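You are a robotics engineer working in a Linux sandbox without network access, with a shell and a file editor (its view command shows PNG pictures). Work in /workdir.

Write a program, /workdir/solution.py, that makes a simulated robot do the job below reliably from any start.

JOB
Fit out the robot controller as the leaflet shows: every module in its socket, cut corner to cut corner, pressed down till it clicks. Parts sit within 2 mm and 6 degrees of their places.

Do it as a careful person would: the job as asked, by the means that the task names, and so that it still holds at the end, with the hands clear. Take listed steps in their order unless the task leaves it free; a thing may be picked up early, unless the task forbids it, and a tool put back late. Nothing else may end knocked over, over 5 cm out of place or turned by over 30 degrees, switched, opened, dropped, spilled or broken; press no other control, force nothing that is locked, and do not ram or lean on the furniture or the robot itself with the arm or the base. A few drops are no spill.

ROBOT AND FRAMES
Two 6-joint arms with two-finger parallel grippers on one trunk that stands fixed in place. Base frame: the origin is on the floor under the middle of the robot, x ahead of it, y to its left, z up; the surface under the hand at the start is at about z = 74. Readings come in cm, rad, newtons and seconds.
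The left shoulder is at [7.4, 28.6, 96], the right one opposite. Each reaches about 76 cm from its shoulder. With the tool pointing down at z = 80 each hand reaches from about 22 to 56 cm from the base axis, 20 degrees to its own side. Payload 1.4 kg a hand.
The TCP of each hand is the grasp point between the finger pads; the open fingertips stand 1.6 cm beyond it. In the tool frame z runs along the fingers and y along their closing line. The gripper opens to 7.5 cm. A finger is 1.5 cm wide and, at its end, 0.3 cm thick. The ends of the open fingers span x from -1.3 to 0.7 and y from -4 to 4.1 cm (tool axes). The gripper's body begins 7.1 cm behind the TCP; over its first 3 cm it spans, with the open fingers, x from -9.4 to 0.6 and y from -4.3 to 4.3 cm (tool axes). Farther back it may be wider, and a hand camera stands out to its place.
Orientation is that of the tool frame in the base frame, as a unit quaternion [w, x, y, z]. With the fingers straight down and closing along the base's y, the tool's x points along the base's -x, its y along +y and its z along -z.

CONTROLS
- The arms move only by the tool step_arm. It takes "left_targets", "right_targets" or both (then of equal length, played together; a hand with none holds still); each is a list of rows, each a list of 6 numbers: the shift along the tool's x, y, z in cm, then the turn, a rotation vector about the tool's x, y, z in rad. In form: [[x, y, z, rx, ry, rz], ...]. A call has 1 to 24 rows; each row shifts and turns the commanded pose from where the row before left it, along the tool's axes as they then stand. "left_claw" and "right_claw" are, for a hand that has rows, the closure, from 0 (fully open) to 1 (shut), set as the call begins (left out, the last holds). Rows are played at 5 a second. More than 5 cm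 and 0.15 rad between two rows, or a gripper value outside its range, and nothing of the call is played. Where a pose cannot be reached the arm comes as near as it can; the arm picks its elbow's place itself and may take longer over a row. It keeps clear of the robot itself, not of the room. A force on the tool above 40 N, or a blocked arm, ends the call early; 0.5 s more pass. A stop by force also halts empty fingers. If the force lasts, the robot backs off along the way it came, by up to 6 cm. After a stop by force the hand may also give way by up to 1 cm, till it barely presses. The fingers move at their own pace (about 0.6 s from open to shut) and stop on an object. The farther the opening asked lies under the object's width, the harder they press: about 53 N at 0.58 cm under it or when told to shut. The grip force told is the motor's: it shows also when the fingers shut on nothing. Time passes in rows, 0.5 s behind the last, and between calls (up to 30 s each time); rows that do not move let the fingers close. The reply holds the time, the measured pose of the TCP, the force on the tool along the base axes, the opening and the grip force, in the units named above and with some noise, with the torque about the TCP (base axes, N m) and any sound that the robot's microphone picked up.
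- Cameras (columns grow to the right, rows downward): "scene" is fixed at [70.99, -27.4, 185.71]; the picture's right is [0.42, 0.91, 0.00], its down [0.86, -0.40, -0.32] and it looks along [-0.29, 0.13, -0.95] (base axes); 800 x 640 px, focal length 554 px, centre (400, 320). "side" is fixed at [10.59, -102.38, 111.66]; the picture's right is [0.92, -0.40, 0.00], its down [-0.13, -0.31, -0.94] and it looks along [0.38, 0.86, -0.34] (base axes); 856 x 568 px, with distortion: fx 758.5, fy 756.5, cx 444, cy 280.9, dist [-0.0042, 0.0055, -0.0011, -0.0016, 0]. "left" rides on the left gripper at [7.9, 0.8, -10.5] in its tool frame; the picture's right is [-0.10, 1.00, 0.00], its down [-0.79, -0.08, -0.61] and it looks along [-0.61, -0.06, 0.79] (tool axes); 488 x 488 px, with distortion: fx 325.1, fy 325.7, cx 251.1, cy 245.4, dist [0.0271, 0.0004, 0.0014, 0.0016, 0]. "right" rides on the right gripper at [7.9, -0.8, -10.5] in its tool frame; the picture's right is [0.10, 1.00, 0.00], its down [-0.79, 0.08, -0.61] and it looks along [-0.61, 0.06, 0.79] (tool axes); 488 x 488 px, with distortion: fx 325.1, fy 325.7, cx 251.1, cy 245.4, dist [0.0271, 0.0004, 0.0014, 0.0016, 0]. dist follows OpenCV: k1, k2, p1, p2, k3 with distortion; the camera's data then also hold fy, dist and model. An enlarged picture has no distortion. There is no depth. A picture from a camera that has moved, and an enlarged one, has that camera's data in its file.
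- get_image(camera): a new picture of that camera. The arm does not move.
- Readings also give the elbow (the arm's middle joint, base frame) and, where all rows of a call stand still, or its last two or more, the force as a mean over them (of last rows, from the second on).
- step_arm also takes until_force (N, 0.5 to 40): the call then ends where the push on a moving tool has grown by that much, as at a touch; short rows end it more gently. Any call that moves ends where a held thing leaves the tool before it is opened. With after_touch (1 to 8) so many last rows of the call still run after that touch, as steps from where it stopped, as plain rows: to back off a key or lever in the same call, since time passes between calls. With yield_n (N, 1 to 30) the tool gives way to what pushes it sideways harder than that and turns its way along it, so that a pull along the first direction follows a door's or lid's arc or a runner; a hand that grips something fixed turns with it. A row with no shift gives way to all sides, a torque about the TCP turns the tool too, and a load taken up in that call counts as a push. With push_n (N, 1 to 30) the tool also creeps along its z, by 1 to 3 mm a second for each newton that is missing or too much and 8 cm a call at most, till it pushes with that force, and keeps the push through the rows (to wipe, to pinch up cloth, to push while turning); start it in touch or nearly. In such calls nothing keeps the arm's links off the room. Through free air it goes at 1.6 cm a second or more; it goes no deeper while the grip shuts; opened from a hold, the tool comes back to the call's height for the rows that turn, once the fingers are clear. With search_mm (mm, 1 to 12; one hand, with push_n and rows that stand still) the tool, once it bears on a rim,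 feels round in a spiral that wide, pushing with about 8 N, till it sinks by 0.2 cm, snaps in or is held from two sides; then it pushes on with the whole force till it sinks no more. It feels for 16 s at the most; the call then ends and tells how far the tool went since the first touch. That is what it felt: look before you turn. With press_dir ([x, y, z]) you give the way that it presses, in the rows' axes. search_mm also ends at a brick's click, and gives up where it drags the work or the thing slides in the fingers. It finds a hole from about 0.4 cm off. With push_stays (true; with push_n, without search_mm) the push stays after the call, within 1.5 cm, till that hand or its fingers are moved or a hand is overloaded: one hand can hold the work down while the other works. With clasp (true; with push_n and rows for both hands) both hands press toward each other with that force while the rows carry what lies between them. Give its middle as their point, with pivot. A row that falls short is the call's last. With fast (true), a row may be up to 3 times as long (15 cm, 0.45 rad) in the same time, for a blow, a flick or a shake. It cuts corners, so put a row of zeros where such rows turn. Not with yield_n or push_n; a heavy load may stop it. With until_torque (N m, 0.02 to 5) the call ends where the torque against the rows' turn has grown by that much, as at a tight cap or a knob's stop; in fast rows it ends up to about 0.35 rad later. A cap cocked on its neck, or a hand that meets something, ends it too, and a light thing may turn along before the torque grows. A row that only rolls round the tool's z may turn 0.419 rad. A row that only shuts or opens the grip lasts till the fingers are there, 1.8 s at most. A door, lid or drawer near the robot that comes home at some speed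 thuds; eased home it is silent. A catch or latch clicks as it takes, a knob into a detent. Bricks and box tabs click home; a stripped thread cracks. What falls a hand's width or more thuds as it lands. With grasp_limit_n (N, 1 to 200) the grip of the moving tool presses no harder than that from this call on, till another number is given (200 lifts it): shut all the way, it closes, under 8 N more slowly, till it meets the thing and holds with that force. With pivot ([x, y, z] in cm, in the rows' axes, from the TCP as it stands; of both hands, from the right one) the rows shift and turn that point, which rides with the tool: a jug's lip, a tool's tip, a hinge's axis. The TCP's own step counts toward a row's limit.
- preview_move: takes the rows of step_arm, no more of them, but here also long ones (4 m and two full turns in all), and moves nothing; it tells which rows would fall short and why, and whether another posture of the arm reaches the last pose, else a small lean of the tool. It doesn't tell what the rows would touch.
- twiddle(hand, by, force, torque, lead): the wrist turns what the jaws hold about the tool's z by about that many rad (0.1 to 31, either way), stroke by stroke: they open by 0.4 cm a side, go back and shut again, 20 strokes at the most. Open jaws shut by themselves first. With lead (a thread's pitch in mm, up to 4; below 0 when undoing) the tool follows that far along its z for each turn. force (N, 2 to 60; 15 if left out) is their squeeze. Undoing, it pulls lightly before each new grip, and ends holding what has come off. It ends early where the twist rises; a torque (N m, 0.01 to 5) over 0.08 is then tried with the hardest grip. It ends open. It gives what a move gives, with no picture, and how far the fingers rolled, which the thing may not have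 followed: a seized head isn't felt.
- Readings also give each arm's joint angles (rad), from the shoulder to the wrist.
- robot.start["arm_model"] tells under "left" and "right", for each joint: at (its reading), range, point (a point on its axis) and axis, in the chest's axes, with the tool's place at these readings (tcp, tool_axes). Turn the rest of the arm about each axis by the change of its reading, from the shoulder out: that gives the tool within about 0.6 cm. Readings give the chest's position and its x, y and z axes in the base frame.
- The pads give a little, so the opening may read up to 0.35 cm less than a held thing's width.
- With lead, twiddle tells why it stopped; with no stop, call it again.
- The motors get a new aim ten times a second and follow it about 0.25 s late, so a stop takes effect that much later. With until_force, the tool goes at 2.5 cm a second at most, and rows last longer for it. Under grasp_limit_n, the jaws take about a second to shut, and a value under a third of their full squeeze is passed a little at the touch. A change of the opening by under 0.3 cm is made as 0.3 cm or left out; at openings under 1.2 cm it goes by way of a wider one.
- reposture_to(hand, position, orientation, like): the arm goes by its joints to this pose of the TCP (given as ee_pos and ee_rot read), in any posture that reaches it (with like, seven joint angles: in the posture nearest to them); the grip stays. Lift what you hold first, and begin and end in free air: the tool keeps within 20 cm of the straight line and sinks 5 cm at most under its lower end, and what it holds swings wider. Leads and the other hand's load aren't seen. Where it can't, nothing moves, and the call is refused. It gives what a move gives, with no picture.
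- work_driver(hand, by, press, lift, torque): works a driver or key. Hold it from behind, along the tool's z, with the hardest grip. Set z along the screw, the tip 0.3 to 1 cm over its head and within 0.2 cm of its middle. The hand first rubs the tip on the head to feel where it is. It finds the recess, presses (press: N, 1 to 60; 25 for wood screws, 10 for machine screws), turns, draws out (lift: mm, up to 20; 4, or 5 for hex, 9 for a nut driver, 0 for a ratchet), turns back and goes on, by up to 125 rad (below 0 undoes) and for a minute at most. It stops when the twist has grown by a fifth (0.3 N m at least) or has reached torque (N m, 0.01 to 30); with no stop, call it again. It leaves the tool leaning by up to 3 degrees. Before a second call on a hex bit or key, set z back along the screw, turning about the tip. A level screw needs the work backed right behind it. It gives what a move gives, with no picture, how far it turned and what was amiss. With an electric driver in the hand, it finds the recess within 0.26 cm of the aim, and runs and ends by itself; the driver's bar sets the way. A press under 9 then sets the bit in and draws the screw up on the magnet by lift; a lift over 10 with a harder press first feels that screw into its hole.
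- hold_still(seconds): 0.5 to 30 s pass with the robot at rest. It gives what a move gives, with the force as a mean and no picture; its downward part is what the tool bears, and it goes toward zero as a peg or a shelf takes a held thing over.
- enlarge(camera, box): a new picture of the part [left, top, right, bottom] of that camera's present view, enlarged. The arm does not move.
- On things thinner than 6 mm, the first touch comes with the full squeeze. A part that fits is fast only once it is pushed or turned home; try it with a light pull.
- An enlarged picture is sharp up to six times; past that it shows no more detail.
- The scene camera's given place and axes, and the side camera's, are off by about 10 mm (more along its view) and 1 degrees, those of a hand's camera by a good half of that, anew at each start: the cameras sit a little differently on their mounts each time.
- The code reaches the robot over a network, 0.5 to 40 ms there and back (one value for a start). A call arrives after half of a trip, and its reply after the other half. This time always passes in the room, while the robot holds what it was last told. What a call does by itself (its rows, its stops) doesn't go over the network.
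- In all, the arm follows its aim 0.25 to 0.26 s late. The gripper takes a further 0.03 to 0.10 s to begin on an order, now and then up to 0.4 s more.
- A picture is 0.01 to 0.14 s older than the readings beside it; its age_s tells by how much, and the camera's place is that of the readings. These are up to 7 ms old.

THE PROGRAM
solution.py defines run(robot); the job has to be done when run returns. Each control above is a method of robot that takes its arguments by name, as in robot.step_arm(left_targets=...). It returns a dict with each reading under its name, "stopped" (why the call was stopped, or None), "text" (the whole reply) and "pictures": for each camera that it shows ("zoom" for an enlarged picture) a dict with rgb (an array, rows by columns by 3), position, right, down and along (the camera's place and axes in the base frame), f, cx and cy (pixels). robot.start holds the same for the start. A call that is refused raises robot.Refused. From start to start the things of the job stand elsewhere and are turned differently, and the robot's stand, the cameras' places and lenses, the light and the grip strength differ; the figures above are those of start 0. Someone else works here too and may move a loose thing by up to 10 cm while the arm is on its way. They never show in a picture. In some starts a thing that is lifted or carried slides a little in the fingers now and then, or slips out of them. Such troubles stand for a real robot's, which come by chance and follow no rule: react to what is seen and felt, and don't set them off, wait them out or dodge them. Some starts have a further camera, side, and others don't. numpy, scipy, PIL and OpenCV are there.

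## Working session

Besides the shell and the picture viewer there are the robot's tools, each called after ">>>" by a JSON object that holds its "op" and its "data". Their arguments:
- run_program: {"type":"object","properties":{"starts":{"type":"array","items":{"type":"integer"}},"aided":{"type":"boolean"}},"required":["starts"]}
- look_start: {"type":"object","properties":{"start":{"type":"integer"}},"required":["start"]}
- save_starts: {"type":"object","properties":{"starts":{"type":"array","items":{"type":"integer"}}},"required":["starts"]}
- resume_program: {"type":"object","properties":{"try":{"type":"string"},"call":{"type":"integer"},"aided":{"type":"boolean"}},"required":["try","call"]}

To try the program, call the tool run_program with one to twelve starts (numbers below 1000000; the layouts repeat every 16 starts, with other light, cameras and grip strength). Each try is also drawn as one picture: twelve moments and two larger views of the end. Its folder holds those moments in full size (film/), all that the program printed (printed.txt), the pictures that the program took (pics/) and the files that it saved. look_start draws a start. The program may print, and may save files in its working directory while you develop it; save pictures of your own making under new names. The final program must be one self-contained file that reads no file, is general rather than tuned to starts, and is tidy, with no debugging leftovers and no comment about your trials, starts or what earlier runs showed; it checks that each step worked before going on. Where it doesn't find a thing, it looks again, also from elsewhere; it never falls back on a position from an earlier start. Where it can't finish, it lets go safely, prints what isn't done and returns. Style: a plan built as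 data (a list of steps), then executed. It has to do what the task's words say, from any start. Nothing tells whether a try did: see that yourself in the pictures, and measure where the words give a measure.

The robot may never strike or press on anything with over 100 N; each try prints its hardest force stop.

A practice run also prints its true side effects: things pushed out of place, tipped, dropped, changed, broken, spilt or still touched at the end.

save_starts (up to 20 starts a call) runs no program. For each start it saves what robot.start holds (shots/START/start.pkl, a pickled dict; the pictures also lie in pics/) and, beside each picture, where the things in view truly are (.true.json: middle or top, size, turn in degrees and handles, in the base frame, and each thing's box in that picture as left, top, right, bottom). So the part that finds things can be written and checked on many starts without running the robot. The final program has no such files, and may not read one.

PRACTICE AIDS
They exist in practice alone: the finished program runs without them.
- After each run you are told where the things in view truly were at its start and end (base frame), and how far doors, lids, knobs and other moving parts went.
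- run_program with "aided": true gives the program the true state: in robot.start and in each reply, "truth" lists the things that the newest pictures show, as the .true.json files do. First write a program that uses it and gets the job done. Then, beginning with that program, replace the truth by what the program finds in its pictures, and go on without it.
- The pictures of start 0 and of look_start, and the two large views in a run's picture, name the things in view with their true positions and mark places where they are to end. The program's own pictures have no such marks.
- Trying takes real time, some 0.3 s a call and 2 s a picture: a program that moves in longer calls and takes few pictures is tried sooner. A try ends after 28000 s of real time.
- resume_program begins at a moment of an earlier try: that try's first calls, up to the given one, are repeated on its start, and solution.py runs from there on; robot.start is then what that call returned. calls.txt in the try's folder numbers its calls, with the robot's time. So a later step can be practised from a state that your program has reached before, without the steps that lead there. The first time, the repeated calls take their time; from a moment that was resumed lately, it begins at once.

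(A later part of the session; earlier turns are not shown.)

```bash
cd /workdir && cat src/55_hand.py src/60_cell.py
```

```text
# ---------------------------------------------------------------- driving one arm

class Trouble(Exception):
    """A step did not go as planned."""


class Hand:
    """One arm with its gripper and camera.

    aim is the commanded pose and read the pose that the motors report; tool is where the fingers truly are.
    trail is how far each joint last stayed behind its aim in free air. clicks counts the clicks heard in its moves.
    shunned lists the poses of the tool in which something went wrong.
    """

    def __init__(self, robot, name):
        self.robot, self.name, self.kinematics = robot, name, Kinematics(name)
        self.take(robot.start)
        self.aim = self.read
        self.lens = View(robot.start["pictures"][name])
        self.told_mount = self.mount = inv(self.read) @ self.lens.pose
        self.load, self.trail, self.clicks, self.shunned = None, np.zeros(6), 0, []

    def take(self, reply):
        w, x, y, z = reply[self.name + "_ee_rot"]
        self.read = frame(Rotation.from_quat((x, y, z, w)).as_matrix(), reply[self.name + "_ee_pos"])
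        self.opening = reply[self.name + "_opening"]
        self.force = np.array(reply[self.name + "_contact_force"])

    @property
    def joints(self):
        return inverse(self.name, self.read)

    @property
    def tool(self):
        return self.kinematics.tool(self.joints)

    def reading_at(self, pose):
        return forward(self.name, self.kinematics.joints(pose, STRAIGHTEST))

    def failure(self, text, pose=None):
        """Shun a pose, or the present one; gives the trouble to raise."""
        self.shunned.append(self.tool if pose is None else pose)
        return Trouble(text)

    def dislike(self, tools):
        """A cost for poses of the tool that are like a shunned one."""
        cost = np.zeros(tools.shape[:-2])
        for pose in self.shunned:
            near = np.linalg.norm((tools[..., :3, 3] - pose[:3, 3]) * (1, 1, 0.25), axis=-1) < 3
            cost += 2.0 * (near & (np.sum(tools[..., :3, :3] * pose[:3, :3], (-1, -2)) > 2.92))
        return cost

    def play(self, aims, gape=None):
        """Command a row for each of up to 24 poses; tells why the arm stopped short, if it did."""
        order = {self.name + "_targets": [six_of(inv(a) @ b).tolist() for a, b in zip([self.aim] + list(aims), aims)]}
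        if gape is not None:
            order[self.name + "_claw"] = 1 - min(gape, WIDEST) / WIDEST
        try:
            reply = self.robot.step_arm(**order)
        except self.robot.Refused as refusal:
            raise Trouble(f"a move of the {self.name} arm is refused: {refusal}") from refusal
        self.take(reply)
        lines = reply["text"].splitlines()
        self.clicks += any(line.startswith("heard") and ("snap" in line or "click" in line) for line in lines)
        stop = reply["stopped"] or next((line for line in lines if "out of reach" in line), None)
        self.aim = self.read if stop else aims[-1]
        return stop

    def follow(self, aims, paces, gape=None):
        """Go through closely spaced poses, at so many cm a row, with a gentle start and end."""
        aims = [self.aim] + list(aims)
        lengths = [max(far / pace, turn / (2.0 * pace), 1e-6)
                   for (far, turn), pace in zip(map(apart, aims, aims[1:]), np.broadcast_to(paces, len(aims) - 1))]
        passed = np.concatenate([[0], np.cumsum(lengths)])
        calls = math.ceil(passed[-1] / 20)
        for call in range(calls):
            length = passed[-1] / calls
            speeds = np.array([0.5] + [1.0] * math.ceil(length - 1.3) + [0.55, 0.25] if length > 1 else [1.0])
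            places = np.interp((call + np.cumsum(speeds) / speeds.sum()) * length, passed, np.arange(len(aims)))
            before = np.minimum(places.astype(int), len(aims) - 2)
            stop = self.play([between(aims[i], aims[i + 1], place - i) for i, place in zip(before, places)], gape)
            if stop and "left the tool" in stop:
                raise Trouble(f"a module has slipped out of the {self.name} hand")
            if stop:
                raise self.failure(f"the {self.name} arm was stopped on its way", aims[-1])

    def grip(self, gape):
        self.play([self.aim] * 2, gape)

    def outline(self, gape):
        points = [finger_points(gape), body_points(gape)]
        return np.vstack(points + ([apply(self.load[1], self.load[0].skin)] if self.load else []))

    def travel(self, goal, relief, gape=None):
        """Go to a pose by a way that clears everything."""
        aimed = inverse(self.name, self.aim)
        start = self.kinematics.tool(aimed - self.bearing(aimed))
        found = find_way(self.kinematics, relief, start, goal, self.outline(max(self.opening, gape or 0)))
        if found is None:
            raise self.failure(f"the {self.name} arm finds no free way", goal)
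        way, in_open = found
        aims = self.kinematics.allowed(way + self.bearing(way))
        aims[:, 2] = np.maximum(aims[:, 2], FOREARM_RISE + 5 * DEG)
        self.follow(forward(self.name, aims), np.where(in_open, 3.8, 2.0), gape)
        self.arrive(way[-1])

    def arrive(self, joints):
        """Make sure that the arm has come near these readings, in free air."""
        wanted, aim = forward(self.name, joints), self.aim
        for mend in (lambda: self.play([self.aim] * 2), lambda: self.aim_anew(aim), lambda: self.play([self.aim] * 4)):
            far, turn = apart(self.read, wanted)
            if (far < 0.8 and turn < 2) or far > 6 or turn > 15:
                break
            mend()
        far, turn = apart(self.read, wanted)
        if far > 1.5 or turn > 3.5:
            self.aim_anew(self.read)
            raise self.failure(f"the {self.name} arm does not get to its place", self.kinematics.tool(joints))

    def aim_anew(self, pose):
        """Command a near pose outright, since after a stop the aim is known only roughly."""
        x, y, z, w = Rotation.from_matrix(pose[:3, :3]).as_quat().tolist()
        try:
            self.take(self.robot.reposture_to(hand=self.name, position=pose[:3, 3].tolist(), orientation=[w, x, y, z],
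                                              like=np.insert(inverse(self.name, pose), 2, 0).tolist()))
        except self.robot.Refused:
            return
        self.aim = pose

    def slide(self, vector, pace=1.0, gape=None):
        """Shift the tool truly by a vector, keeping what the aim is ahead of the reading."""
        tool = self.kinematics.tool(inverse(self.name, self.aim))
        parts = np.linspace(0, 1, int(np.linalg.norm(vector)) + 2)[1:, None]
        self.follow(self.reading_at(shift(parts * vector) @ tool), pace, gape)

    def lag(self):
        """How far the tool stays above its aim."""
        return self.read[2, 3] - self.aim[2, 3]

    def sink(self, goal, within=1.0, point=(0, 0, TIP), step=0.35):
        """Go down to a pose in short steps, steering a point of the tool by the readings to within so many cm.

        Ends early where the tool bears on something. Gives how far it stays above the pose.
        """
        wanted, point, stalls = self.reading_at(goal), np.array([*point, 1]), 0
        free = self.lag()
        for _ in range(40):
            miss = ((wanted - self.read) @ point)[:3]
            across, level = np.linalg.norm(miss[:2]), miss[2] > -0.1
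            steady = across < within * (1 + 0.2 * stalls) and apart(wanted, self.read)[1] < 0.8 + 0.2 * stalls
            if (level and steady) or self.lag() > free + 1.4:
                break
            stalls += level
            down = np.clip(miss[2], -step if across < 0.3 else -step / 3, 0)
            mend = between(self.read, shift(-miss[2] * EZ) @ wanted, 0.9 if across > 0.2 else 0.7) @ inv(self.read)
            self.follow([shift(down * EZ) @ mend @ self.aim], 1.0)
            free = min(free, self.lag())
        self.trail = inverse(self.name, self.aim) - self.joints
        return -miss[2]

    def touch_down(self, most, step=0.3):
        """Go on down till the tool bears on something, and ease off; tells whether it met anything."""
        free = self.lag()
        for _ in range(math.ceil(most / step)):
            self.slide(-step * EZ)
            free = min(free, self.lag())
            if self.lag() > free + 0.55:
                self.slide((self.lag() - free - 0.15) * EZ)
                return True
        return False

    def straining(self, joints, point, force):
        """The aim's lead in each of the soft joints with which a point of the tool pushes with a force."""
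        links = link_frames(self.name, joints)
        axes, origins = joint_screws(self.name, links)
        lead = np.cross(axes, ((links[-1] @ (*point, 1))[..., None, :3] - origins) / 100) @ force / JOINT_STIFFNESS
        return lead * min(1.0, 0.56 / max(np.abs(lead).max(), 1e-9))

    def bearing(self, joints):
        """The lead that bears the load's weight."""
        return self.straining(joints, self.load[1][:3, 3], self.load[0].weight * EZ) if self.load else 0.0

    def softness(self, pose, point):
        """How far (cm) the aim has to lead for each newton of a downward push."""
        joints = self.kinematics.joints(pose, STRAIGHTEST)
        lead = self.straining(joints, point, -EZ)
        return max(apart(forward(self.name, joints), forward(self.name, joints + lead))[0], 34 * np.abs(lead).max())

    def push(self, point, stages):
        """In one call go through stages: poses of the tool, each with the force with which a point of it pushes."""
        goals = [inverse(self.name, self.aim)]
        for pose, force in stages:
            joints = self.kinematics.joints(pose, STRAIGHTEST)
            goal = joints + self.trail + self.straining(joints, point, force)
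            goal[2] = max(goal[2], FOREARM_RISE + 5 * DEG)
            goals.append(np.clip(goal, JOINT_LOW + DEG, JOINT_HIGH - DEG))
        ends = forward(self.name, np.array(goals))
        lengths = np.array([max(far, turn / 1.7, 0.01) for far, turn in map(apart, ends, ends[1:])])
        counts = next((counts for counts in np.ceil(lengths / np.arange(1.5, 4.7, 0.1)[:, None]) if counts.sum() < 24), None)
        if counts is None:
            raise self.failure(f"the {self.name} arm cannot push so far")
        way = [np.linspace(a, b, int(count) + 1)[1:] for a, b, count in zip(goals, goals[1:], counts)]
        return self.play(list(forward(self.name, np.vstack(way + goals[-1:]))))

    def picture(self, box=None):
        """A view from the hand's camera, posed as well as the arm is known."""
        if box is None:
            picture = self.robot.get_image(camera=self.name)["pictures"][self.name]
        else:
            picture = self.robot.enlarge(camera=self.name, box=box)["pictures"]["zoom"]
        self.read = camera_pose(picture) @ inv(self.told_mount)
        return self.pose_view(View(picture))

    def close_up(self, point, half):
        return self.picture(zoom_box(self.pose_view(self.lens), point, half))

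    def pose_view(self, view):
        view.pose = self.tool @ self.mount
        view.blockers = gripper_blockers(self.tool, self.opening)
        return view

    def learn(self, board, fit):
        """The board, which stands at board, was seen at fit.pose: correct the arm's model."""
        carry = adjoint(inv(self.tool) @ fit.pose)
        self.kinematics.learn(self.joints, board @ inv(fit.pose) @ self.tool, carry @ fit.spread @ carry.T)


def tool_pose(place, bearing=0.0, tilt=0.0, lean=0.0, roll=0.0):
    """The tool tilted outward along a bearing, then leant and rolled; degrees."""
    turn = rot(bearing * DEG * EZ) @ rot(-tilt * DEG * EY) @ rot(lean * DEG * EX) @ rot(roll * DEG * EZ)
    return frame(turn @ DOWN, place)

# ---------------------------------------------------------------- what is known of the workplace

# The room that modules may take up whose places are not known.
UNSEEN = (box((18, -80, TABLE), (85, 80, TABLE + 9)), np.eye(4))
# The line of sight, in the tool's axes, that passes clear of the fingers.
SIGHT = unit(np.array([-0.36, 0, 0.93]))


@dataclass(eq=False)
class Part:
    kind: Kind
    pose: np.ndarray
    socket: str = ""
    home: bool = False
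    tamps: int = 0


def level_board(pose):
    return frame(rot(math.atan2(pose[1, 0], pose[0, 0]) * EZ), (*pose[:2, 3], TABLE + RIM_HEIGHT))


def varied(features, count):
    """The indices of some rows that are as unlike as may be, in the order of a short tour."""
    picks = [int(np.argmin(np.linalg.norm(features - np.median(features, 0), axis=1)))]
    while len(picks) < count:
        picks.append(int(np.linalg.norm(features[:, None] - features[picks], axis=2).min(1).argmax()))
    tour = picks[:1]
    while len(tour) < len(set(picks)):
        tour.append(min(set(picks) - set(tour), key=lambda i: np.abs(features[i] - features[tour[-1]]).max()))
    return tour


class Cell:
    """The robot's two hands and the things on the table."""

    RESTS = (((6, 52, 101), 90), ((22, 50, 108), 50), ((-4, 50, 104), 108))

    def __init__(self, robot):
        self.robot = robot
        self.hands = {name: Hand(robot, name) for name in HANDS}
        self.parts, self.board, self.leaflet, self.table = [], None, None, None
        self.levelling, self.robot_place, self.overview, self.table_colour = np.eye(4), np.eye(4), None, None
        self.first_tints = None

    def fixtures(self):
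        things = [(solid, self.robot_place) for solid in ROBOT_SOLIDS]
        if self.board is None:
            return things + [UNSEEN, (box((64, -80, TABLE), (95, 80, TABLE + 28)), np.eye(4))]
        return things + [(solid, self.board) for solid in BOARD_SOLIDS] + [(LEAFLET.solid, self.leaflet)]

    def things(self, *without):
        return self.fixtures() + [(part.kind.body, part.pose) for part in self.parts if part not in without]

    def relief(self, *without):
        return Relief(self.things(*without))

    def loose(self):
        return [part for part in self.parts if not part.socket]

    def empty(self):
        return [name for name in SOCKETS if all(part.socket != name for part in self.parts)]

    def seat(self, socket):
        return self.board @ seat_of(socket)

    def on_table(self, points, margin=5.0):
        return (points[..., :2] @ self.table[:, :2].T + self.table[:, 2]).max(-1) < -margin

    def screens(self, *without):
        """What may hide a thing from a camera."""
        return [(solid, pose, 0.1) for solid, pose in self.things(*without)]

    def rest(self, hand, which=0):
        """Bring a hand out of the other's way and out of the scene camera's."""
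        (x, y, z), bearing = self.RESTS[which]
        side = SIDE[hand.name]
        goal = hand.kinematics.tool(inverse(hand.name, tool_pose((x, y * side, z), bearing * side)))
        if apart(hand.tool, goal)[0] > 2:
            hand.travel(goal, Relief([UNSEEN], self.relief()), None if hand.load else WIDEST)

    def make_way_for(self, hand):
        for other in self.hands.values():
            if other is not hand:
                self.rest(other)

    def look_over(self):
        picture = self.robot.get_image(camera="scene")["pictures"]["scene"]
        self.overview = View(picture, self.levelling @ camera_pose(picture))
        self.table_colour = table_colour(self.overview)

    def look_at(self, point, half):
        picture = self.robot.enlarge(camera="scene", box=zoom_box(self.overview, point, half))["pictures"]["zoom"]
        return View(picture, self.overview.pose)

    def spot_board(self, slack):
        """The board's pose as the scene camera sees it; None if it is not made out."""
        def screened(views, board):
            for view in views:
                view.blockers = [(part.kind.body, board @ seat_of(part.socket), 0.1) for part in self.parts if part.socket]
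            return views

        known = [] if self.board is None else [self.board]
        for guess in known + board_guesses(self.overview, self.table_colour):
            turned = [guess @ frame(rot(yaw * DEG * EZ), z * EZ) for yaw in np.arange(-6, 7, 1.5) for z in (-2, 0, 2)]
            views = [self.look_at(guess[:3, 3], 21)]
            fit = find_board(screened(views, guess), turned, 60, (3, 3, 3, 0.03, 0.03, 0.1))
            if fit.support > 0.35:
                views += [self.look_at(apply(fit.pose, x * EX), 11) for x in (-9, 9)]
                fit = fit_edges(screened(views, fit.pose), BOARD, fit.pose, slack, (6, 4, 3, 2, 2),
                                level_board(fit.pose) if known else None)
                if fit.support > 0.45:
                    return fit.pose
        return None

    def find_fixtures(self):
        """Find the board, level the scene camera on it, and find the leaflet and the table's edges."""
        seen = self.spot_board((3, 3, 3, 0.05, 0.05, 0.1))
        if seen is not None:
            board = level_board(seen)
            self.levelling = board @ inv(seen) @ self.levelling
            self.overview.pose = board @ inv(seen) @ self.overview.pose
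            self.leaflet = find_leaflet(self.overview, self.table_colour, board)
            if self.leaflet is not None:
                self.board, self.table = board, find_table(self.overview, self.table_colour)
                self.first_tints = tints(self.overview, self.table_colour)

    def check_board(self):
        """Follow the board if it has been moved."""
        seen = self.spot_board((3, 3, 0.05, 0.002, 0.002, 0.1))
        if seen is not None and max(np.divide(apart(level_board(seen), self.board), (0.4, 0.8))) > 1:
            self.board = level_board(seen)
            for part in self.parts:
                part.pose = self.seat(part.socket) if part.socket else part.pose

    def missing(self):
        wanted = [kind for kind, _, _ in SOCKETS.values()]
        for kind in [part.kind for part in self.parts] + [hand.load[0] for hand in self.hands.values() if hand.load]:
            wanted.remove(kind)
        return wanted

    def unexplained(self, view, table, colour, parts):
        """How well each pixel fits a module of a colour, leaving out the fixtures and some parts."""
        grid = np.stack(np.meshgrid(*map(np.arange, view.size)), -1)
        mask = self.on_table(view.on_level(grid, TABLE), 0).astype(np.uint8)
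        if view is self.overview:
            (tint, light), (first_tint, first_light) = tints(view, table), self.first_tints
            changed = (np.abs(tint - first_tint) > 0.2) | (np.abs(light - first_light) > 0.25)
            off_board = np.ones_like(mask)
            for solid in BOARD_SOLIDS:
                blot(off_board, view, solid, self.board, 0.4)
            mask &= off_board | changed
        for solid, pose in self.fixtures() + [(part.kind.body, part.pose) for part in parts]:
            if solid not in BOARD_SOLIDS:
                blot(mask, view, solid, pose, 0.4)
        return likeness(view, table, colour) * mask

    def search(self):
        """Look in the scene camera's view for the missing modules that rest on the table."""
        view, table = self.overview, self.table_colour
        pixels = view.f / (view.pose[2, 3] - TABLE)
        for colour in dict.fromkeys(kind.colour for kind in self.missing()):
            wanted = [kind for kind in self.missing() if kind.colour == colour]
            fitting, finds, chosen = self.unexplained(view, table, colour, self.parts), [], []
            for _ in range(len(wanted) + 8):
                patch = peak(fitting, pixels, max(kind.size[1] for kind in wanted))
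                if patch is None:
                    break
                point = view.on_level(patch, TABLE + 2)
                near = self.look_at(point, 7.5)
                near.blockers += self.screens()
                options = {kind: recognise(near, table, kind, point, 3)[0] for kind in dict.fromkeys(wanted)}
                kind, (score, pose) = max(options.items(), key=lambda option: option[1][0])
                cv2.circle(fitting, np.int32(patch), int(1.5 * pixels), 0, -1)
                if score > 0.5 and all(apart(pose, other)[0] > 1.3 for _, other in finds):
                    finds.append((options, pose))
                    blot(fitting, view, kind.body, pose, 0.5)
                    scores = np.array([[options[kind][0] for kind in wanted] for options, _ in finds])
                    chosen = [(wanted[k], *finds[i][0][wanted[k]]) for i, k in zip(*linear_sum_assignment(-scores))]
                    if sum(score > 0.65 for _, score, _ in chosen) == len(wanted):
                        break
            self.parts += [Part(kind, pose) for kind, score, pose in chosen if score > 0.5]

    def survey(self):
        """With the arms out of the way, find the board, the leaflet and the modules."""
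        for which in range(len(self.RESTS)):
            for hand in self.hands.values():
                self.rest(hand, which)
            self.look_over()
            if self.board is None:
                self.find_fixtures()
            if self.board is not None:
                self.search()
                if not self.missing():
                    break
        if self.board is None:
            raise Trouble("the board and its leaflet are not found")

    def glance(self):
        """Strike off the parts in whose place the scene camera shows bare table."""
        self.look_over()
        for part in self.loose():
            inner = self.overview.project(apply(part.pose, 0.6 * part.kind.skin))[:, None]
            bare, own = (self.overview.colours(inner, likeness(self.overview, self.table_colour, colour)).mean()
                         for colour in ("table", part.kind.colour))
            if bare > 0.6 and own < 0.1:
                self.parts.remove(part)

    def outlooks(self, hand, targets, distances, relief, tilts=(-10, 5, 20, 32)):
        """Tool poses, in reach and in the open, from which the hand's camera looks down at one of some targets."""
        poses = []
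        for target, tilt, lean, roll, far in itertools.product(targets, tilts, (-25, 0, 25), (-80, -40, 0, 40, 80), distances):
            out = target - SHOULDER[hand.name]
            turn = tool_pose(None, math.atan2(out[1], out[0]) / DEG, tilt, lean, roll)
            sight = turn[:3, :3] @ SIGHT
            if sight[2] < -0.6:
                poses.append(shift(target - far * sight - turn[:3, :3] @ hand.mount[:3, 3]) @ turn)
        poses = np.array(poses)
        joints = hand.kinematics.joints(poses)
        return poses[(hand.kinematics.strain(joints, 2 * DEG) + hand.dislike(poses) < 1)
                     & (relief.room(Relief.LINKS, apply(poses, hand.outline(WIDEST))) > 0)
                     & (relief.arm_room(hand.name, joints) > 1) & (poses[:, 1, 3] * SIDE[hand.name] > -15)]

    def visit(self, hand, poses, relief):
        """Bring the hand to rest at one pose after another; gives a turn at each that it gets to."""
        self.make_way_for(hand)
        for pose in poses:
            try:
                hand.travel(shift(1.5 * EZ) @ pose, relief, WIDEST)
                hand.slide(-1.5 * EZ)
            except Trouble:
                continue
            hand.play([hand.aim])
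            yield

    def calibrate(self, hand):
        """Learn where the hand's camera sits, and what the arm's readings mean, from views of the board."""
        relief, shots = self.relief(), []
        poses = self.outlooks(hand, apply(self.board, np.array([(x, -2, 0) for x in (-9, 0, 9)])), (23, 31), relief)
        for _ in self.visit(hand, poses[varied(hand.kinematics.joints(poses) * (2, 1, 1, 1, 1, 0.4), 10)], relief):
            view = hand.picture()
            view.pose, view.blockers = hand.told_mount, []
            shots.append((hand.read, view))
        fingers = find_fingers([view for _, view in shots[:4]], hand.opening)
        if fingers.support < 0.5:
            raise Trouble(f"the {hand.name} camera does not show the fingers as expected")
        hand.mount, now = inv(fingers.pose) @ hand.told_mount, hand.read
        for _ in range(2):
            failed = []
            for hand.read, view in shots:
                hand.pose_view(view).blockers += self.screens()[len(self.fixtures()):]
                swing = (2 if hand.kinematics.sightings else 4) * DEG
                guesses = [hand.tool @ frame(rot(np.multiply(turn, swing)), z * EZ) @ inv(hand.tool) @ self.board
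                           for turn in itertools.product((-1, 0, 1), repeat=3) for z in (-1.5, 0, 1.5)]
                fit = find_board([view], guesses, 70, (2, 2, 2, 0.1, 0.1, 0.1))
                if fit.support > 0.55:
                    hand.learn(self.board, fit)
                else:
                    failed.append((hand.read, view))
            shots = failed
        hand.read = now
        if len(hand.kinematics.sightings) < 5:
            raise Trouble(f"the {hand.name} camera does not make out the board")
        self.rest(hand)
        offsets = [tool[:3, 3] - forward(each.name, joints)[:3, 3]
                   for each in self.hands.values() for joints, tool, _ in each.kinematics.sightings]
        self.robot_place = shift(np.mean(offsets, 0) * (1, 1, 0))
```

```bash
cd /workdir && cat src/65_seeking.py src/70_handling.py src/80_job.py
```

```text
# ---------------------------------------------------------------- finding a module that has been moved or has fallen

LOOKOUTS = ((52, 10), (52, -10), (33, 0), (38, 35), (38, -35), (62, 38), (62, -38), (68, 0))


class Seeker:
    """Looks for modules wherever and however they may lie, and makes sure of each find with a hand's camera."""

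    def __init__(self, cell):
        self.cell, self.given_up = cell, []

    def seek(self):
        cell = self.cell
        if cell.missing() not in ([], self.given_up):
            for vantage in self.vantages():
                self.comb(*vantage)
                if not cell.missing():
                    break
        self.given_up = cell.missing()

    def vantages(self):
        """Views of the table, each with the table's colour and a means to get a closer view of a place."""
        cell = self.cell
        for which in (0, 2):
            for hand in cell.hands.values():
                cell.rest(hand, which)
            cell.look_over()
            cell.check_board()
            yield cell.overview, cell.table_colour, cell.look_at
        relief = Relief([UNSEEN], cell.relief())
        for x, y in LOOKOUTS:
            hand = cell.hands["left" if y > 0 else "right"]
            poses = cell.outlooks(hand, [np.array([x, y, TABLE + 2])], (33,), relief)
            for _ in cell.visit(hand, sorted(poses, key=lambda pose: pose[2, :3] @ SIGHT)[:1], relief):
                view = hand.picture()
                yield view, table_colour(view), hand.close_up

    def comb(self, view, table, closer):
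        """Examine the places in a view that look most like a missing module."""
        leads = [lead for kind in dict.fromkeys(self.cell.missing()) for lead in self.leads(view, table, closer, kind)]
        for _, kind, guesses in sorted(leads, key=lambda lead: -lead[0])[:len(self.cell.missing()) + 2]:
            if kind in self.cell.missing() and any(map(self.vacant, guesses)):
                fit = self.examine(kind, guesses)
                if fit.support > 0.5 and self.vacant(fit.pose):
                    self.cell.parts.append(self.part_at(kind, fit.pose))

    def leads(self, view, table, closer, kind):
        """For each patch of a module's colour: a score, the module's kind and the poses that it may have there."""
        cell, relief = self.cell, self.cell.relief()
        fitting = cell.unexplained(view, table, kind.colour,
                                   [part for part in cell.parts if kind.colour in ("plain", part.kind.colour)])
        pixels = view.f / np.linalg.norm(view.on_level(view.size / 2, TABLE) - view.pose[:3, 3])
        for _ in range(4):
            patch = peak(fitting, pixels, kind.size[1])
            if patch is None:
                return
            cv2.circle(fitting, np.int32(patch), int(max(2.0, 0.8 * kind.body.radius) * pixels), 0, -1)
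            below = TABLE - relief.room(Relief.WIDE, view.on_level(patch[None], TABLE + 3)) + 1.2
            point = view.on_level(patch, (TABLE + below) / 2 + 2)
            near = closer(point, kind.body.radius + 3.5)
            found = recognise(near, table, kind, point, 3)[:3] + recognise_tumbled(near, table, kind, point, 3)
            found = [(score, pose) for score, pose in found if score > 0.4]
            if found:
                best = max(score for score, _ in found)
                heights = np.arange(0, below - TABLE + 1.6, 1.0)
                yield best, kind, [onto_table(near, kind, pose, over) for _, pose in found for over in heights]
                if best > 0.8 and self.cell.missing().count(kind) == 1:
                    return

    def vacant(self, pose):
        return all(part.kind.body.gap(apply(inv(part.pose), pose[:3, 3])) > 0.3 for part in self.cell.parts)

    def examine(self, kind, guesses):
        """Look at a place from several sides; gives the best fit of a module there."""
        cell, places = self.cell, np.array(guesses)[:, :3, 3]
        point, screens = np.median(places, 0), cell.screens()
        relief = Relief([(kind.body, guesses[0])], cell.relief())
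        options = []
        for hand in cell.hands.values():
            poses = cell.outlooks(hand, [point], (21 + kind.body.radius, 30 + kind.body.radius), relief, (-40, -25, -10, 5, 20, 32))
            clear = [not any(solid.hides(*apply(inv(pose), np.array([eye, point + EZ]))) for solid, pose, _ in screens)
                     for eye in (poses @ hand.mount)[:, :3, 3]]
            options.append((hand, poses[clear] if any(clear) else poses))
        hand, poses = max(options, key=lambda option: len(option[1]))
        if not len(poses):
            return Fit(guesses[0])
        half, views = kind.body.radius + 1.5 + np.percentile(np.linalg.norm(places - point, axis=1), 80), []
        for _ in cell.visit(hand, poses[varied(poses[:, :3, :3] @ SIGHT, 4)], Relief([UNSEEN], relief)):
            views.append(hand.close_up(point, half))
            views[-1].blockers += [screen for screen in screens if screen[0] is not BOARD_SOLIDS[1]]
        return identify(views, kind, guesses)

    def part_at(self, kind, pose):
        for socket in self.cell.empty():
            off = six_of(inv(self.cell.seat(socket)) @ pose)
            if SOCKETS[socket][0] is kind and np.all(np.abs(off) < (0.35, 0.35, 0.85, 0.08, 0.08, 0.08)):
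                return Part(kind, self.cell.seat(socket), socket)
        return Part(kind, settled(kind, pose) if rests_flat(kind, pose) else pose)

# ---------------------------------------------------------------- handling one module


PRESSES = (4, 7, 10, 14, 18, 23, 28, 34, 41)
NUDGES = [(0, 0, 0), (0, 0, 0), (0, 0.22, 0), (0, -0.22, 0), (0.22, 0, 0), (-0.22, 0, 0)]


def width_in(kind, held):
    return np.round(np.abs(held[1, :3])) @ kind.size


def squared(held):
    """The pose in the tool's axes that a module takes when the fingers shut on it."""
    axis = np.argmax(np.abs(held[1, :3]))
    across = held[:3, axis] * np.sign(held[1, axis])
    return frame(turn_onto(across, EY) @ held[:3, :3], held[:3, 3] * (1, 0, 1))


def find_near(view, kind, pose, reach, tilt):
    """The best fit of a module that rests about as given: within reach cm, and tilted by some rad at most."""
    pixels = view.f / np.linalg.norm(pose[:3, 3] - view.pose[:3, 3])
    sight = unit(pose[:3, 3] - view.pose[:3, 3])
    guesses = [frame(rot(yaw * DEG * EZ) @ pose[:3, :3], pose[:3, 3] + depth * min(reach, 1) * sight)
               for yaw in np.arange(-3, 4) * 3 * reach for depth in (-1, -0.5, 0, 0.5, 1)]
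    fits = [fit_edges([view], kind, guess, level_slack(guess, 2, 0.4, tilt, 0.2), (12, 8, 6, 4, 3, 2),
                      frame(guess[:3, :3], (*guess[:2, 3], pose[2, 3])))
            for _, guess in slide_search(view, kind, guesses, reach * pixels)[:5]]
    return max(fits, key=lambda fit: fit.support, default=Fit(pose))


def find_held(view, tool, kind, held, reach, trust=0.2):
    """The best fit of a module between the fingers. A fit far from held has to be better by trust."""
    sight = unit((held[:3, 3] - apply(inv(tool), view.pose[:3, 3])) * (1, 0, 1))
    pixels = view.f / np.linalg.norm((tool @ held)[:3, 3] - view.pose[:3, 3])
    guesses = [tool @ frame(rot(angle * DEG * EY), depth * min(reach, 1) * sight) @ held
               for angle in np.arange(-12 * reach, 12 * reach + 1, 3) for depth in (-1, -0.5, 0, 0.5, 1)]

    def refined(pose, slide, turn):
        pose = tool @ squared(inv(tool) @ pose)
        return fit_edges([view], kind, pose, slack_in(tool, pose, (slide, 0.05, slide, 0.008, turn, 0.008)),
                         (12, 8, 6, 4, 3, 2))

    def merit(fit):
        far, turn = apart(fit.pose, tool @ held)
        return fit.support - min(trust, 0.25 * far + 0.035 * turn)

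    places = [pose for _, pose in slide_search(view, kind, guesses, reach * pixels)[:5]]
    fits = [refined(tool @ held, 0.15, 0.008)] + [refined(pose, 1, 0.1) for pose in places]
    fits += [refined(frame((tool @ held)[:3, :3], pose[:3, 3]), 0.5, 0.008) for pose in places[:2]]
    return max(fits, key=merit)


class Handler:
    """Picks, places, drags and seats modules."""

    def __init__(self, cell):
        self.cell = cell

    def look(self, hand, part, expected, reach):
        """The part's pose as the hand's camera sees it. A part that is not there is struck off."""
        view = hand.close_up(expected[:3, 3], part.kind.body.radius + reach + 0.6)
        open_count = len(visible_marks(view, part.kind, expected))
        view.blockers += self.cell.screens(part)
        if len(visible_marks(view, part.kind, expected)) < 0.35 * open_count:
            return expected
        flat = rests_flat(part.kind, part.pose)
        fit = find_near(view, part.kind, expected, reach, 0.01 if flat else 0.03)
        if fit.support < 0.45 or fit.count < 20:
            self.cell.parts.remove(part)
            raise Trouble(f"the {part.kind.name} is not where it was")
        part.pose = settled(part.kind, fit.pose) if flat else fit.pose
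        return fit.pose

    def approach(self, hand, part, grasp, gape):
        """Hover over a part, ready for a grasp; gives the part's pose as seen from there."""
        self.cell.make_way_for(hand)
        planned, relief = part.pose, self.cell.relief()
        points = apply(planned @ grasp, hand.outline(gape))
        rise = max(reach_over(part.kind, planned, points), -relief.room(Relief.FINE, points))
        hand.travel(shift((rise + 1.6) * EZ) @ planned @ grasp, relief, gape)
        hand.play([hand.aim])
        seen = self.look(hand, part, planned, 1.2)
        far, turn = apart(planned, part.pose)
        if far > 0.9 or turn > 8:
            raise Trouble(f"the {part.kind.name} lies otherwise than planned for")
        return seen

    def pick(self, hand, part, grasp):
        kind, width = part.kind, width_in(part.kind, inv(grasp))
        gape = min(width + TABLE_GAP, WIDEST)
        seen = self.approach(hand, part, grasp, gape)
        for _ in range(4):
            across = (seen @ grasp)[:3, 1]
            up = unit(EZ - across * across[2])
            rise = reach_over(kind, seen, apply(seen @ grasp, finger_points(gape)), up)
            hand.sink(shift((rise + 0.8) * up) @ seen @ grasp, 0.2, step=0.6)
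            seen = self.look(hand, part, seen, 0.4)
            hand.sink(shift((rise + 0.2) * up) @ seen @ grasp, np.clip((gape - width) / 4, 0.06, 0.2))
            if hand.sink(shift(max(0, rise - 0.5) * up) @ seen @ grasp, step=0.4) < 0.3:
                break
            hand.slide((hand.lag() + 2.2) * EZ)
        else:
            raise hand.failure(f"the fingers do not get around the {kind.name}")
        hand.slide(((seen @ grasp)[2, 3] - hand.tool[2, 3]) / up[2] * up, 0.7)
        held = squared(inv(hand.tool) @ seen)
        hand.grip(0)
        self.cell.parts.remove(part)
        hand.load = (kind, held)
        if not -0.5 < hand.opening - width < 0.25:
            self.let_go(hand, TABLE_GAP)
            raise hand.failure(f"the fingers miss the {kind.name}")
        hand.slide(2.0 * EZ)
        self.check_load(hand, 0.6)

    def check_load(self, hand, reach, trust=0.2):
        """See how the module sits in the fingers."""
        kind, held = hand.load
        if hand.opening < width_in(kind, held) - 0.6:
            raise Trouble(f"the {kind.name} has slipped out")
        view = hand.close_up((hand.tool @ held)[:3, 3], kind.body.radius + reach + 0.3)
        fit = find_held(view, hand.tool, kind, held, reach, trust)
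        if fit.support > 0.4:
            hand.load = (kind, inv(hand.tool) @ fit.pose)

    def carry(self, hand, pose, over):
        """Bring the load to so many cm over a pose."""
        hand.travel(shift(over * EZ) @ pose @ inv(hand.load[1]), self.cell.relief())
        hand.play([hand.aim])
        self.check_load(hand, 1.0)

    def let_go(self, hand, gap):
        kind, held = hand.load
        gape = min(width_in(kind, held) + gap, WIDEST)
        hand.load = None
        hand.grip(gape)
        hand.slide((reach_over(kind, hand.tool @ held, apply(hand.tool, finger_points(gape))) + 1.2) * EZ, 0.6)

    def place(self, hand, pose):
        self.carry(hand, pose, 2.5)
        kind, held = hand.load
        hand.sink(shift(0.6 * EZ) @ pose @ inv(held), 0.4, step=0.7)
        hand.touch_down(2.4)
        part = Part(kind, settled(kind, hand.tool @ held))
        self.cell.parts.append(part)
        self.let_go(hand, TABLE_GAP)
        self.look(hand, part, part.pose, 0.8)
        return part

    def lower(self, hand):
        """Set the load down on whatever is under it."""
        hand.touch_down(25, step=0.5)
        self.let_go(hand, TABLE_GAP)

    def sight_seat(self, hand, socket):
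        """Where the module's seat is, as the hand's camera sees the board from here."""
        cell, view = self.cell, hand.picture()
        if hand.load:
            view.blockers.append((hand.load[0].body, hand.tool @ hand.load[1], 0.15))
        view.blockers += cell.screens()[len(cell.fixtures()):]
        fit = find_board([view], [cell.board], 14, slack_in(seat_of(socket), np.eye(4), [0.25] * 3 + [0.008] * 3))
        if fit.support < 0.45:
            return cell.seat(socket)
        seat = inv(hand.tool) @ fit.pose @ seat_of(socket)
        hand.learn(cell.board, fit)
        return hand.tool @ seat

    def press(self, hand, tool, point):
        """Push down harder and harder toward a pose of the tool, easing off each time. Tells what came of it."""
        outcome, clicks, softness = "stuck", hand.clicks, hand.softness(tool, point)
        hand.slide(-0.9 * EZ, 0.3)
        for force in PRESSES:
            kept = min(force, 10, 6.5 / softness)
            stop = hand.push(point, [(tool, -force * EZ)] * (2 if force > kept else 0) + [(tool, -kept * EZ)])
            off = apply(hand.tool, point) - apply(tool, point)
            if hand.clicks > clicks:
                outcome = "home"
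            elif np.linalg.norm(off[:2]) > 0.75:
                outcome = "tipped"
            elif force >= 10 and off[2] + kept * (0.012 + 0.045 * softness) > 0.87:
                outcome = "outside"
            if outcome != "stuck" or (stop and "blocked" not in stop):
                break
        hand.push(point, [(shift(max(0.0, off[2]) * EZ) @ tool, np.zeros(3))])
        return outcome

    def insert(self, hand, socket):
        kind, seat = hand.load[0], self.cell.seat(socket)
        self.carry(hand, seat, SOCKET_DEPTH + 1.7)
        for nudge in NUDGES:
            hand.sink(shift((SOCKET_DEPTH + 0.9) * EZ) @ seat @ inv(hand.load[1]), 0.25, step=0.6)
            seat = self.sight_seat(hand, socket)
            self.check_load(hand, 0.5)
            tool, foot = seat @ shift(nudge) @ inv(hand.load[1]), apply(hand.load[1], -kind.size[2] / 2 * EZ)
            hand.sink(shift((SOCKET_DEPTH + 0.2) * EZ) @ tool, 0.07, foot, step=0.25)
            outcome = self.press(hand, tool, foot)
            if outcome in ("home", "stuck"):
                self.cell.parts.append(Part(kind, self.cell.seat(socket), socket, outcome == "home"))
                return self.let_go(hand, SOCKET_GAP)
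            hand.slide((SOCKET_DEPTH + 1.4 - (hand.tool @ hand.load[1] - seat)[2, 3]) * EZ, 0.5)
            if outcome == "tipped":
                self.check_load(hand, 2.5, trust=0.03)
                break
        raise hand.failure(f"the {kind.name} does not go into {socket}")

    def tamp(self, hand, part, touch):
        kind, socket = part.kind, part.socket
        self.cell.make_way_for(hand)
        hand.travel(shift(3 * EZ) @ part.pose @ touch, self.cell.relief(), 0)
        hand.play([hand.aim])
        tool, tip = self.sight_seat(hand, socket) @ touch, apply(inv(touch), kind.size[2] / 2 * EZ)
        hand.sink(shift(1.3 * EZ) @ tool, 0.1, tip)
        part.home, part.tamps = self.press(hand, tool, tip) == "home", part.tamps + 1
        hand.slide(3 * EZ)
        if not part.home:
            raise hand.failure(f"the {kind.name} does not click in {socket}")

    def drag(self, hand, part, touch, vector):
        seen = self.approach(hand, part, touch, 0)
        hand.sink(shift(0.5 * EZ) @ seen @ touch, 0.2)
        self.cell.parts.remove(part)
        touched = hand.touch_down(2.0)
        if touched:
            start, pull = hand.tool, 2.5 * unit(vector) - 6 * EZ
            way = [shift(share * vector) @ start for share in np.linspace(0, 1, int(np.linalg.norm(vector) / 5) + 2)]
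            hand.push(TIP_CORNERS.mean(0), [(start, -6 * EZ)] * 2 + [(pose, pull) for pose in way[1:]]
                      + [(way[-1], -6 * EZ), (shift(0.5 * EZ) @ way[-1], np.zeros(3))])
        hand.slide(3 * EZ)
        if not touched:
            raise hand.failure(f"the fingers miss the top of the {part.kind.name}")

# ---------------------------------------------------------------- the job

PLAN = [("survey",), *[("calibrate", hand) for hand in HANDS], ("clear_back",),
        *[("fit", socket) for socket in SOCKETS]]


class Job:
    """Carries out the steps of the plan."""

    def __init__(self, robot):
        self.cell = Cell(robot)
        self.planner, self.handler, self.seeker = Planner(self.cell), Handler(self.cell), Seeker(self.cell)
        self.trouble = "the moves lead nowhere"

    def survey(self):
        self.cell.survey()

    def calibrate(self, name):
        self.cell.calibrate(self.cell.hands[name])

    def clear_back(self):
        """Fetch the parts that the filled board would put out of reach."""
        self.work(self.planner.rescue, 20)

    def fit(self, socket):
        self.seeker.given_up = []
        if not self.work(lambda: self.planner.filling(socket), 24):
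            raise Trouble(f"{socket} is not filled, since {self.trouble}")

    def work(self, choose, tries):
        """Do what choose says till it says nothing more; tells whether it came to that."""
        for _ in range(tries):
            try:
                self.unload()
                self.cell.glance()
                self.seeker.seek()
                action = self.planner.tidying() or choose()
                if action is None:
                    return True
                self.do(action)
            except Trouble as trouble:
                self.note(trouble)
        return False

    def note(self, trouble):
        self.trouble = trouble

    def do(self, action):
        if isinstance(action, Drag):
            self.handler.drag(action.hand, action.part, action.touch, action.vector)
        elif isinstance(action, Tamp):
            self.handler.tamp(action.hand, action.part, action.touch)
        else:
            self.handler.pick(action.hand, action.part, action.grasp)
            if action.socket:
                self.handler.insert(action.hand, action.socket)
            else:
                self.handler.place(action.hand, action.place)

    def unload(self):
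        """Set down whatever a hand still holds, to be looked at anew."""
        for hand in self.cell.hands.values():
            if hand.load:
                hand.play([hand.aim] * 3)
                if hand.opening < width_in(*hand.load) - 0.6:
                    hand.load = None
                else:
                    self.cell.parts.remove(self.handler.place(hand, self.planner.unloading(hand)))

    def withdraw(self):
        """Leave both hands empty and clear of the work, as far as that can be done."""
        def release(hand):
            if hand.load:
                self.handler.lower(hand)

        hands = self.cell.hands.values()
        steps = [self.unload] * 3 + [functools.partial(step, hand) for step in (release, self.cell.rest) * 2 for hand in hands]
        for step in steps:
            try:
                step()
            except Trouble as trouble:
                self.note(trouble)


def run(robot):
    job = Job(robot)
    try:
        for step, *arguments in PLAN:
            getattr(job, step)(*arguments)
    except Trouble as trouble:
        print(f"Stopped: {trouble}.")
    job.withdraw()
    undone = [socket for socket in SOCKETS if not any(part.home for part in job.cell.parts if part.socket == socket)]
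    print(f"Not clicked home: {', '.join(undone)}." if undone else "Every module has clicked into its socket.")
```

```bash
cd /workdir && cat dev/hooks.py dev/lib.py dev/state.py dev/build.py dev/sum.sh dev/seg.sh
```

```text
import pickle,time,sys,os,traceback,functools,io
from PIL import Image
np.set_printoptions(precision=2,suppress=True,linewidth=200)
LOG=open('log.txt','w');STATE={'clock':0,'n':0}
def log(*a): print(f"[{STATE['n']} {STATE['clock']:.0f}]",*a,file=LOG,flush=True)
class Tap:
    def __init__(s,r): s.r=r;s.start=r.start;s.Refused=r.Refused;s.f=open('rec.pkl','wb')
    def __getattr__(s,name):
        def call(**kw):
            r=getattr(s.r,name)(**kw);STATE['n']+=1;STATE['clock']=r.get('clock',STATE['clock']);STATE['last']=r
            e={k:v for k,v in r.items() if k!='pictures'}
            e['pictures']={c:{k:v for k,v in p.items() if k!='rgb'} for c,p in r.get('pictures',{}).items()}
            pickle.dump((name,kw,e),s.f);s.f.flush()
            if r.get('stopped'): log('STOPPED',r['stopped'])
            for line in r['text'].split('\n'):
                if not line.startswith(('left','right','clock','chest','taken')) and 'times; it has an f' not in line and not line.startswith(('stops so far','stopped in')): log('TEXT',line[:300])
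            return r
        return call
def draw(view,items,name,scale=1):
    im=cv2.resize(view.rgb,None,fx=scale,fy=scale,interpolation=cv2.INTER_CUBIC).copy()
    for (model,pose),col in zip(items,itertools.cycle([(255,0,255),(0,255,255),(255,128,0)])):
        m=model.marks(apply(inv(pose),view.pose[:3,3]),view.f);m=m[view.open_to(apply(pose,m.points))]
        for u,v in view.project(apply(pose,m.points)): cv2.circle(im,(int(((u+.5)*scale-.5)*8),int(((v+.5)*scale-.5)*8)),9,col,-1,cv2.LINE_AA,3)
    os.makedirs('dbg',exist_ok=True);Image.fromarray(im).save(f"dbg/{STATE['n']:04d}_{name}.jpg",quality=88)
G=globals()
def after(owner,name):
    def deco(f):
        if (name not in owner) if isinstance(owner,dict) else not hasattr(owner,name): return
        old=owner[name] if isinstance(owner,dict) else getattr(owner,name)
        @functools.wraps(old)
        def new(*a,**k):
            t=time.process_time();r=old(*a,**k);STATE['dt']=time.process_time()-t;f(r,*a,**k);return r
        if isinstance(owner,dict): owner[name]=new
        else: setattr(owner,name,new)
    return deco
def before(owner,name):
    def deco(f):
        if not hasattr(owner,name): return
        old=getattr(owner,name)
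        @functools.wraps(old)
        def new(*a,**k):
            f(*a,**k);return old(*a,**k)
        setattr(owner,name,new)
    return deco
exec(open('/workdir/dev/state.py').read())
def keep(name,*a):
    os.makedirs('cases',exist_ok=True);dump_state(a,f"cases/{STATE['n']:04d}_{name}.pkl")
def checkpoint(obj):
    os.makedirs('state',exist_ok=True);dump_state(obj,f"state/{STATE['n']}.pkl")
def restore(run,n,robot):
    STATE['n']=n;return load_state(f'/workdir/runs/{run}/state/{n}.pkl',robot)
@after(G,'find_board')
def _(r,views,guesses,*a):
    if len(guesses)<5: log('  board',round(r.support,2),r.count,six_of(inv(guesses[0])@r.pose)*(1,1,1,57,57,57));draw(views[0],[(BOARD,r.pose)],'board',1.5);keep('board',views,guesses,*a)
@after(G,'find_fingers')
def _(r,*a): log('  fingers',round(r.support,2),six_of(r.pose))
@after(G,'find_near')
def _(r,view,kind,pose,reach,*a):
    log('  near',kind.name,round(r.support,2),r.count,brief(r.pose),'off',r.pose[:3,3]-pose[:3,3],round(apart(pose,r.pose)[1],1),f"{STATE['dt']:.1f}s");draw(view,[(kind,r.pose)],'near');keep('near',view,kind,pose,reach,*a)
@after(G,'find_held')
def _(r,view,tool,kind,held,reach,*a,**k):
    h=inv(tool)@r.pose
    log('  held',kind.name,round(r.support,2),r.count,'off',h[:3,3]-held[:3,3],rotvec(h[:3,:3]@held[:3,:3].T)/DEG,'y',round(h[1,3],2),f"{STATE['dt']:.1f}s");draw(view,[(kind,r.pose)],'held');keep('held',view,tool,kind,held,reach,*a)
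@after(Cell,'survey')
def _(r,c,*a):
    log('survey missing',[k.name for k in c.missing()],'board',brief(c.board),'leaflet',brief(c.leaflet))
    for p in c.loose(): log('   ',p.kind.name,brief(p.pose))
    draw(c.overview,[(LEAFLET,c.leaflet)]+[(p.kind,p.pose) for p in c.parts],'survey',1.5)
@after(Cell,'calibrate')
def _(r,c,h): log('calibrated',h.name,len(h.kinematics.sightings),h.kinematics.errors[:3],h.kinematics.errors[12:18]/DEG,h.kinematics.errors[18:]/DEG)
@after(Hand,'sink')
def _(r,h,goal,within=1,point=(0,0,TIP),*a,**k): log('  sink',apply(h.tool,np.array(point))-apply(goal,np.array(point)),round(apart(h.tool,goal)[1],1),'lag',round(h.lag(),2))
@after(Hand,'touch_down')
def _(r,h,*a): log('  touch',r,'F',h.force,'lag',round(h.lag(),2),'z',round(apply(h.tool@h.load[1],h.load[0].body.corners)[:,2].min(),2) if h.load else '')
@after(Handler,'press')
def _(r,*a): log('  PRESS',r)
@after(Hand,'grip')
def _(r,h,g): log('  grip',round(g,2),h.opening,'F',h.force,'lag',round(h.lag(),2))
def gdesc(g): return 'xyz'[np.argmax(np.abs(g[:3,1]))]+'%.0f'%(math.acos(np.clip(-g[2,2],-1,1))/DEG)
def say(a):
    if a is None: log('PLAN none')
    elif isinstance(a,Tamp): log('PLAN tamp',a.hand.name,a.part.socket)
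    elif isinstance(a,Drag): log('PLAN drag',a.hand.name,a.part.kind.name,brief(a.part.pose),a.vector)
    else: log('PLAN',a.hand.name,a.part.kind.name,brief(a.part.pose),gdesc(a.grasp),'->',a.socket or brief(a.place),'q',a.hand.kinematics.joints(a.part.pose@a.grasp)/DEG)
@before(Job,'do')
def _(j,a): say(a);checkpoint(j)
@before(Job,'note')
def _(j,t): log('TROUBLE',t);checkpoint(j)
@after(Hand,'push')
def _(r,h,point,stages): log('  push',stages[0][1],'off',apply(h.tool,point)-apply(stages[-1][0],point),'F',h.force)
@after(Hand,'aim_anew')
def _(r,h,p): log('  ANEW',np.array(apart(h.read,p)))
_run=run
def run(robot):
    try: _run(Tap(robot))
    except Exception: traceback.print_exc(file=LOG);print(traceback.format_exc()[-600:])
def resume(name,n,robot,first=None,steps=99):
    j=restore(name,n,Tap(robot));Job.__init__=lambda s,r:s.__dict__.update(j.__dict__)
    done=[p.socket for p in j.cell.parts if p.home]
    PLAN[:]=[s for s in PLAN if s[0] not in('survey','calibrate') and (s[0]!='clear_back' or len(j.cell.empty())==16) and (s[0]!='fit' or s[1] not in done)][:steps]
    try:
        if first: first(j)
        _run(robot)
    except Exception: traceback.print_exc(file=LOG);print(traceback.format_exc()[-600:])
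import glob,pickle,json,os,sys,time
for _f in sorted(glob.glob('/workdir/src/*.py')):
    exec(compile(open(_f).read(),_f,'exec'))
np.set_printoptions(precision=3,suppress=True,linewidth=170)
from mont import mont,Image
def overlay(view,items,scale=1):
    im=cv2.resize(view.rgb,None,fx=scale,fy=scale,interpolation=cv2.INTER_CUBIC).copy()
    for (model,pose),col in zip(items,itertools.cycle([(255,0,255),(0,255,255),(255,128,0)])):
        m=visible_marks(view,model,pose)
        for u,v in view.project(apply(pose,m.points)):
            cv2.circle(im,(int(((u+.5)*scale-.5)*8),int(((v+.5)*scale-.5)*8)),8,col,-1,cv2.LINE_AA,3)
    return Image.fromarray(im)
exec(open('/workdir/dev/state.py').read())
import pickle,io
def brief(p):
    a=np.argmax(np.abs(p[2,:3]));b=(a+1)%3
    return f"({p[0,3]:.1f},{p[1,3]:.1f},{p[2,3]:.2f}){'-+'[int(p[2,a]>0)]}{'xyz'[a]}/{math.acos(min(1,abs(p[2,a])))/DEG:.0f} yaw{math.atan2(p[1,b],p[0,b])/DEG:.0f}"
def _restore_view(d,jpg):
    v=View.__new__(View);v.__dict__.update(d);v.rgb=cv2.imdecode(jpg,1);v.image=cv2.GaussianBlur(v.rgb.astype(np.float32),(0,0),0.7);return v
def dump_state(obj,path):
    g=globals();names={id(v):k for k,v in g.items() if k.isupper() and k!='G' and type(v).__name__ in('Kind','Solid','BoardModel','LeafletModel')}
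    class P(pickle.Pickler):
        def persistent_id(s,o):
            if id(o) in names: return ('g',names[id(o)])
            if type(o).__name__=='Tap': return ('robot',)
            if isinstance(o,type) and g.get(o.__name__) is o and o.__module__ in(g.get('__name__'),'builtins'): return ('g',o.__name__)
            if o is _restore_view: return ('g','_restore_view')
            if o is _make: return ('g','_make')
        def reducer_override(s,o):
            if isinstance(o,View): return _restore_view,({k:v for k,v in o.__dict__.items() if k not in('rgb','image')},cv2.imencode('.png',o.rgb)[1])
            if not isinstance(o,type) and g.get(type(o).__name__) is type(o) and hasattr(o,'__dict__') and type(o).__module__ in(g.get('__name__'),'builtins'): return _make,(type(o),),o.__dict__
            return NotImplemented
    with open(path,'wb') as f: P(f).dump(obj)
def _make(t): return t.__new__(t)
def load_state(path,robot=None):
    g=globals()
    class U(pickle.Unpickler):
        def persistent_load(s,p): return robot if p[0]=='robot' else g[p[1]]
    return U(open(path,'rb')).load()
import glob,sys
s=''.join(open(f).read()+'\n' for f in sorted(glob.glob('/workdir/src/*.py'))).rstrip()+'\n'
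if len(sys.argv)>1: s+='\nexec(open("/workdir/dev/hooks.py").read())\n'+''.join(open(f'/workdir/dev/{f}').read() for f in sys.argv[1:] if f!='dev')
open('/workdir/solution.py','w').write(s)
#!/bin/bash
# summary of the last N runs
cd /workdir/runs; for d in $(ls -d [0-9]* | tail -${1:-1}); do echo "== $d plans $(grep -c PLAN $d/log.txt) snaps $(grep -c 'heard: snap' $d/log.txt) $(tail -1 $d/printed.txt | cut -c1-100)"; grep -E "TROUBLE|STOPPED|TEXT|Error|survey missing \['|PRESS [^h]|PLAN (drag|tamp)|touch False" $d/log.txt | grep -v "heard: snap$" | grep -v "arm was stopped" | cut -c1-130; done; date
#!/bin/bash
# seg.sh run from to
awk -v a=$2 -v b=$3 '{n=substr($1,2)+0; if(n>=a&&n<=b) print}' /workdir/runs/$1/log.txt | cut -c1-${4:-170}
```

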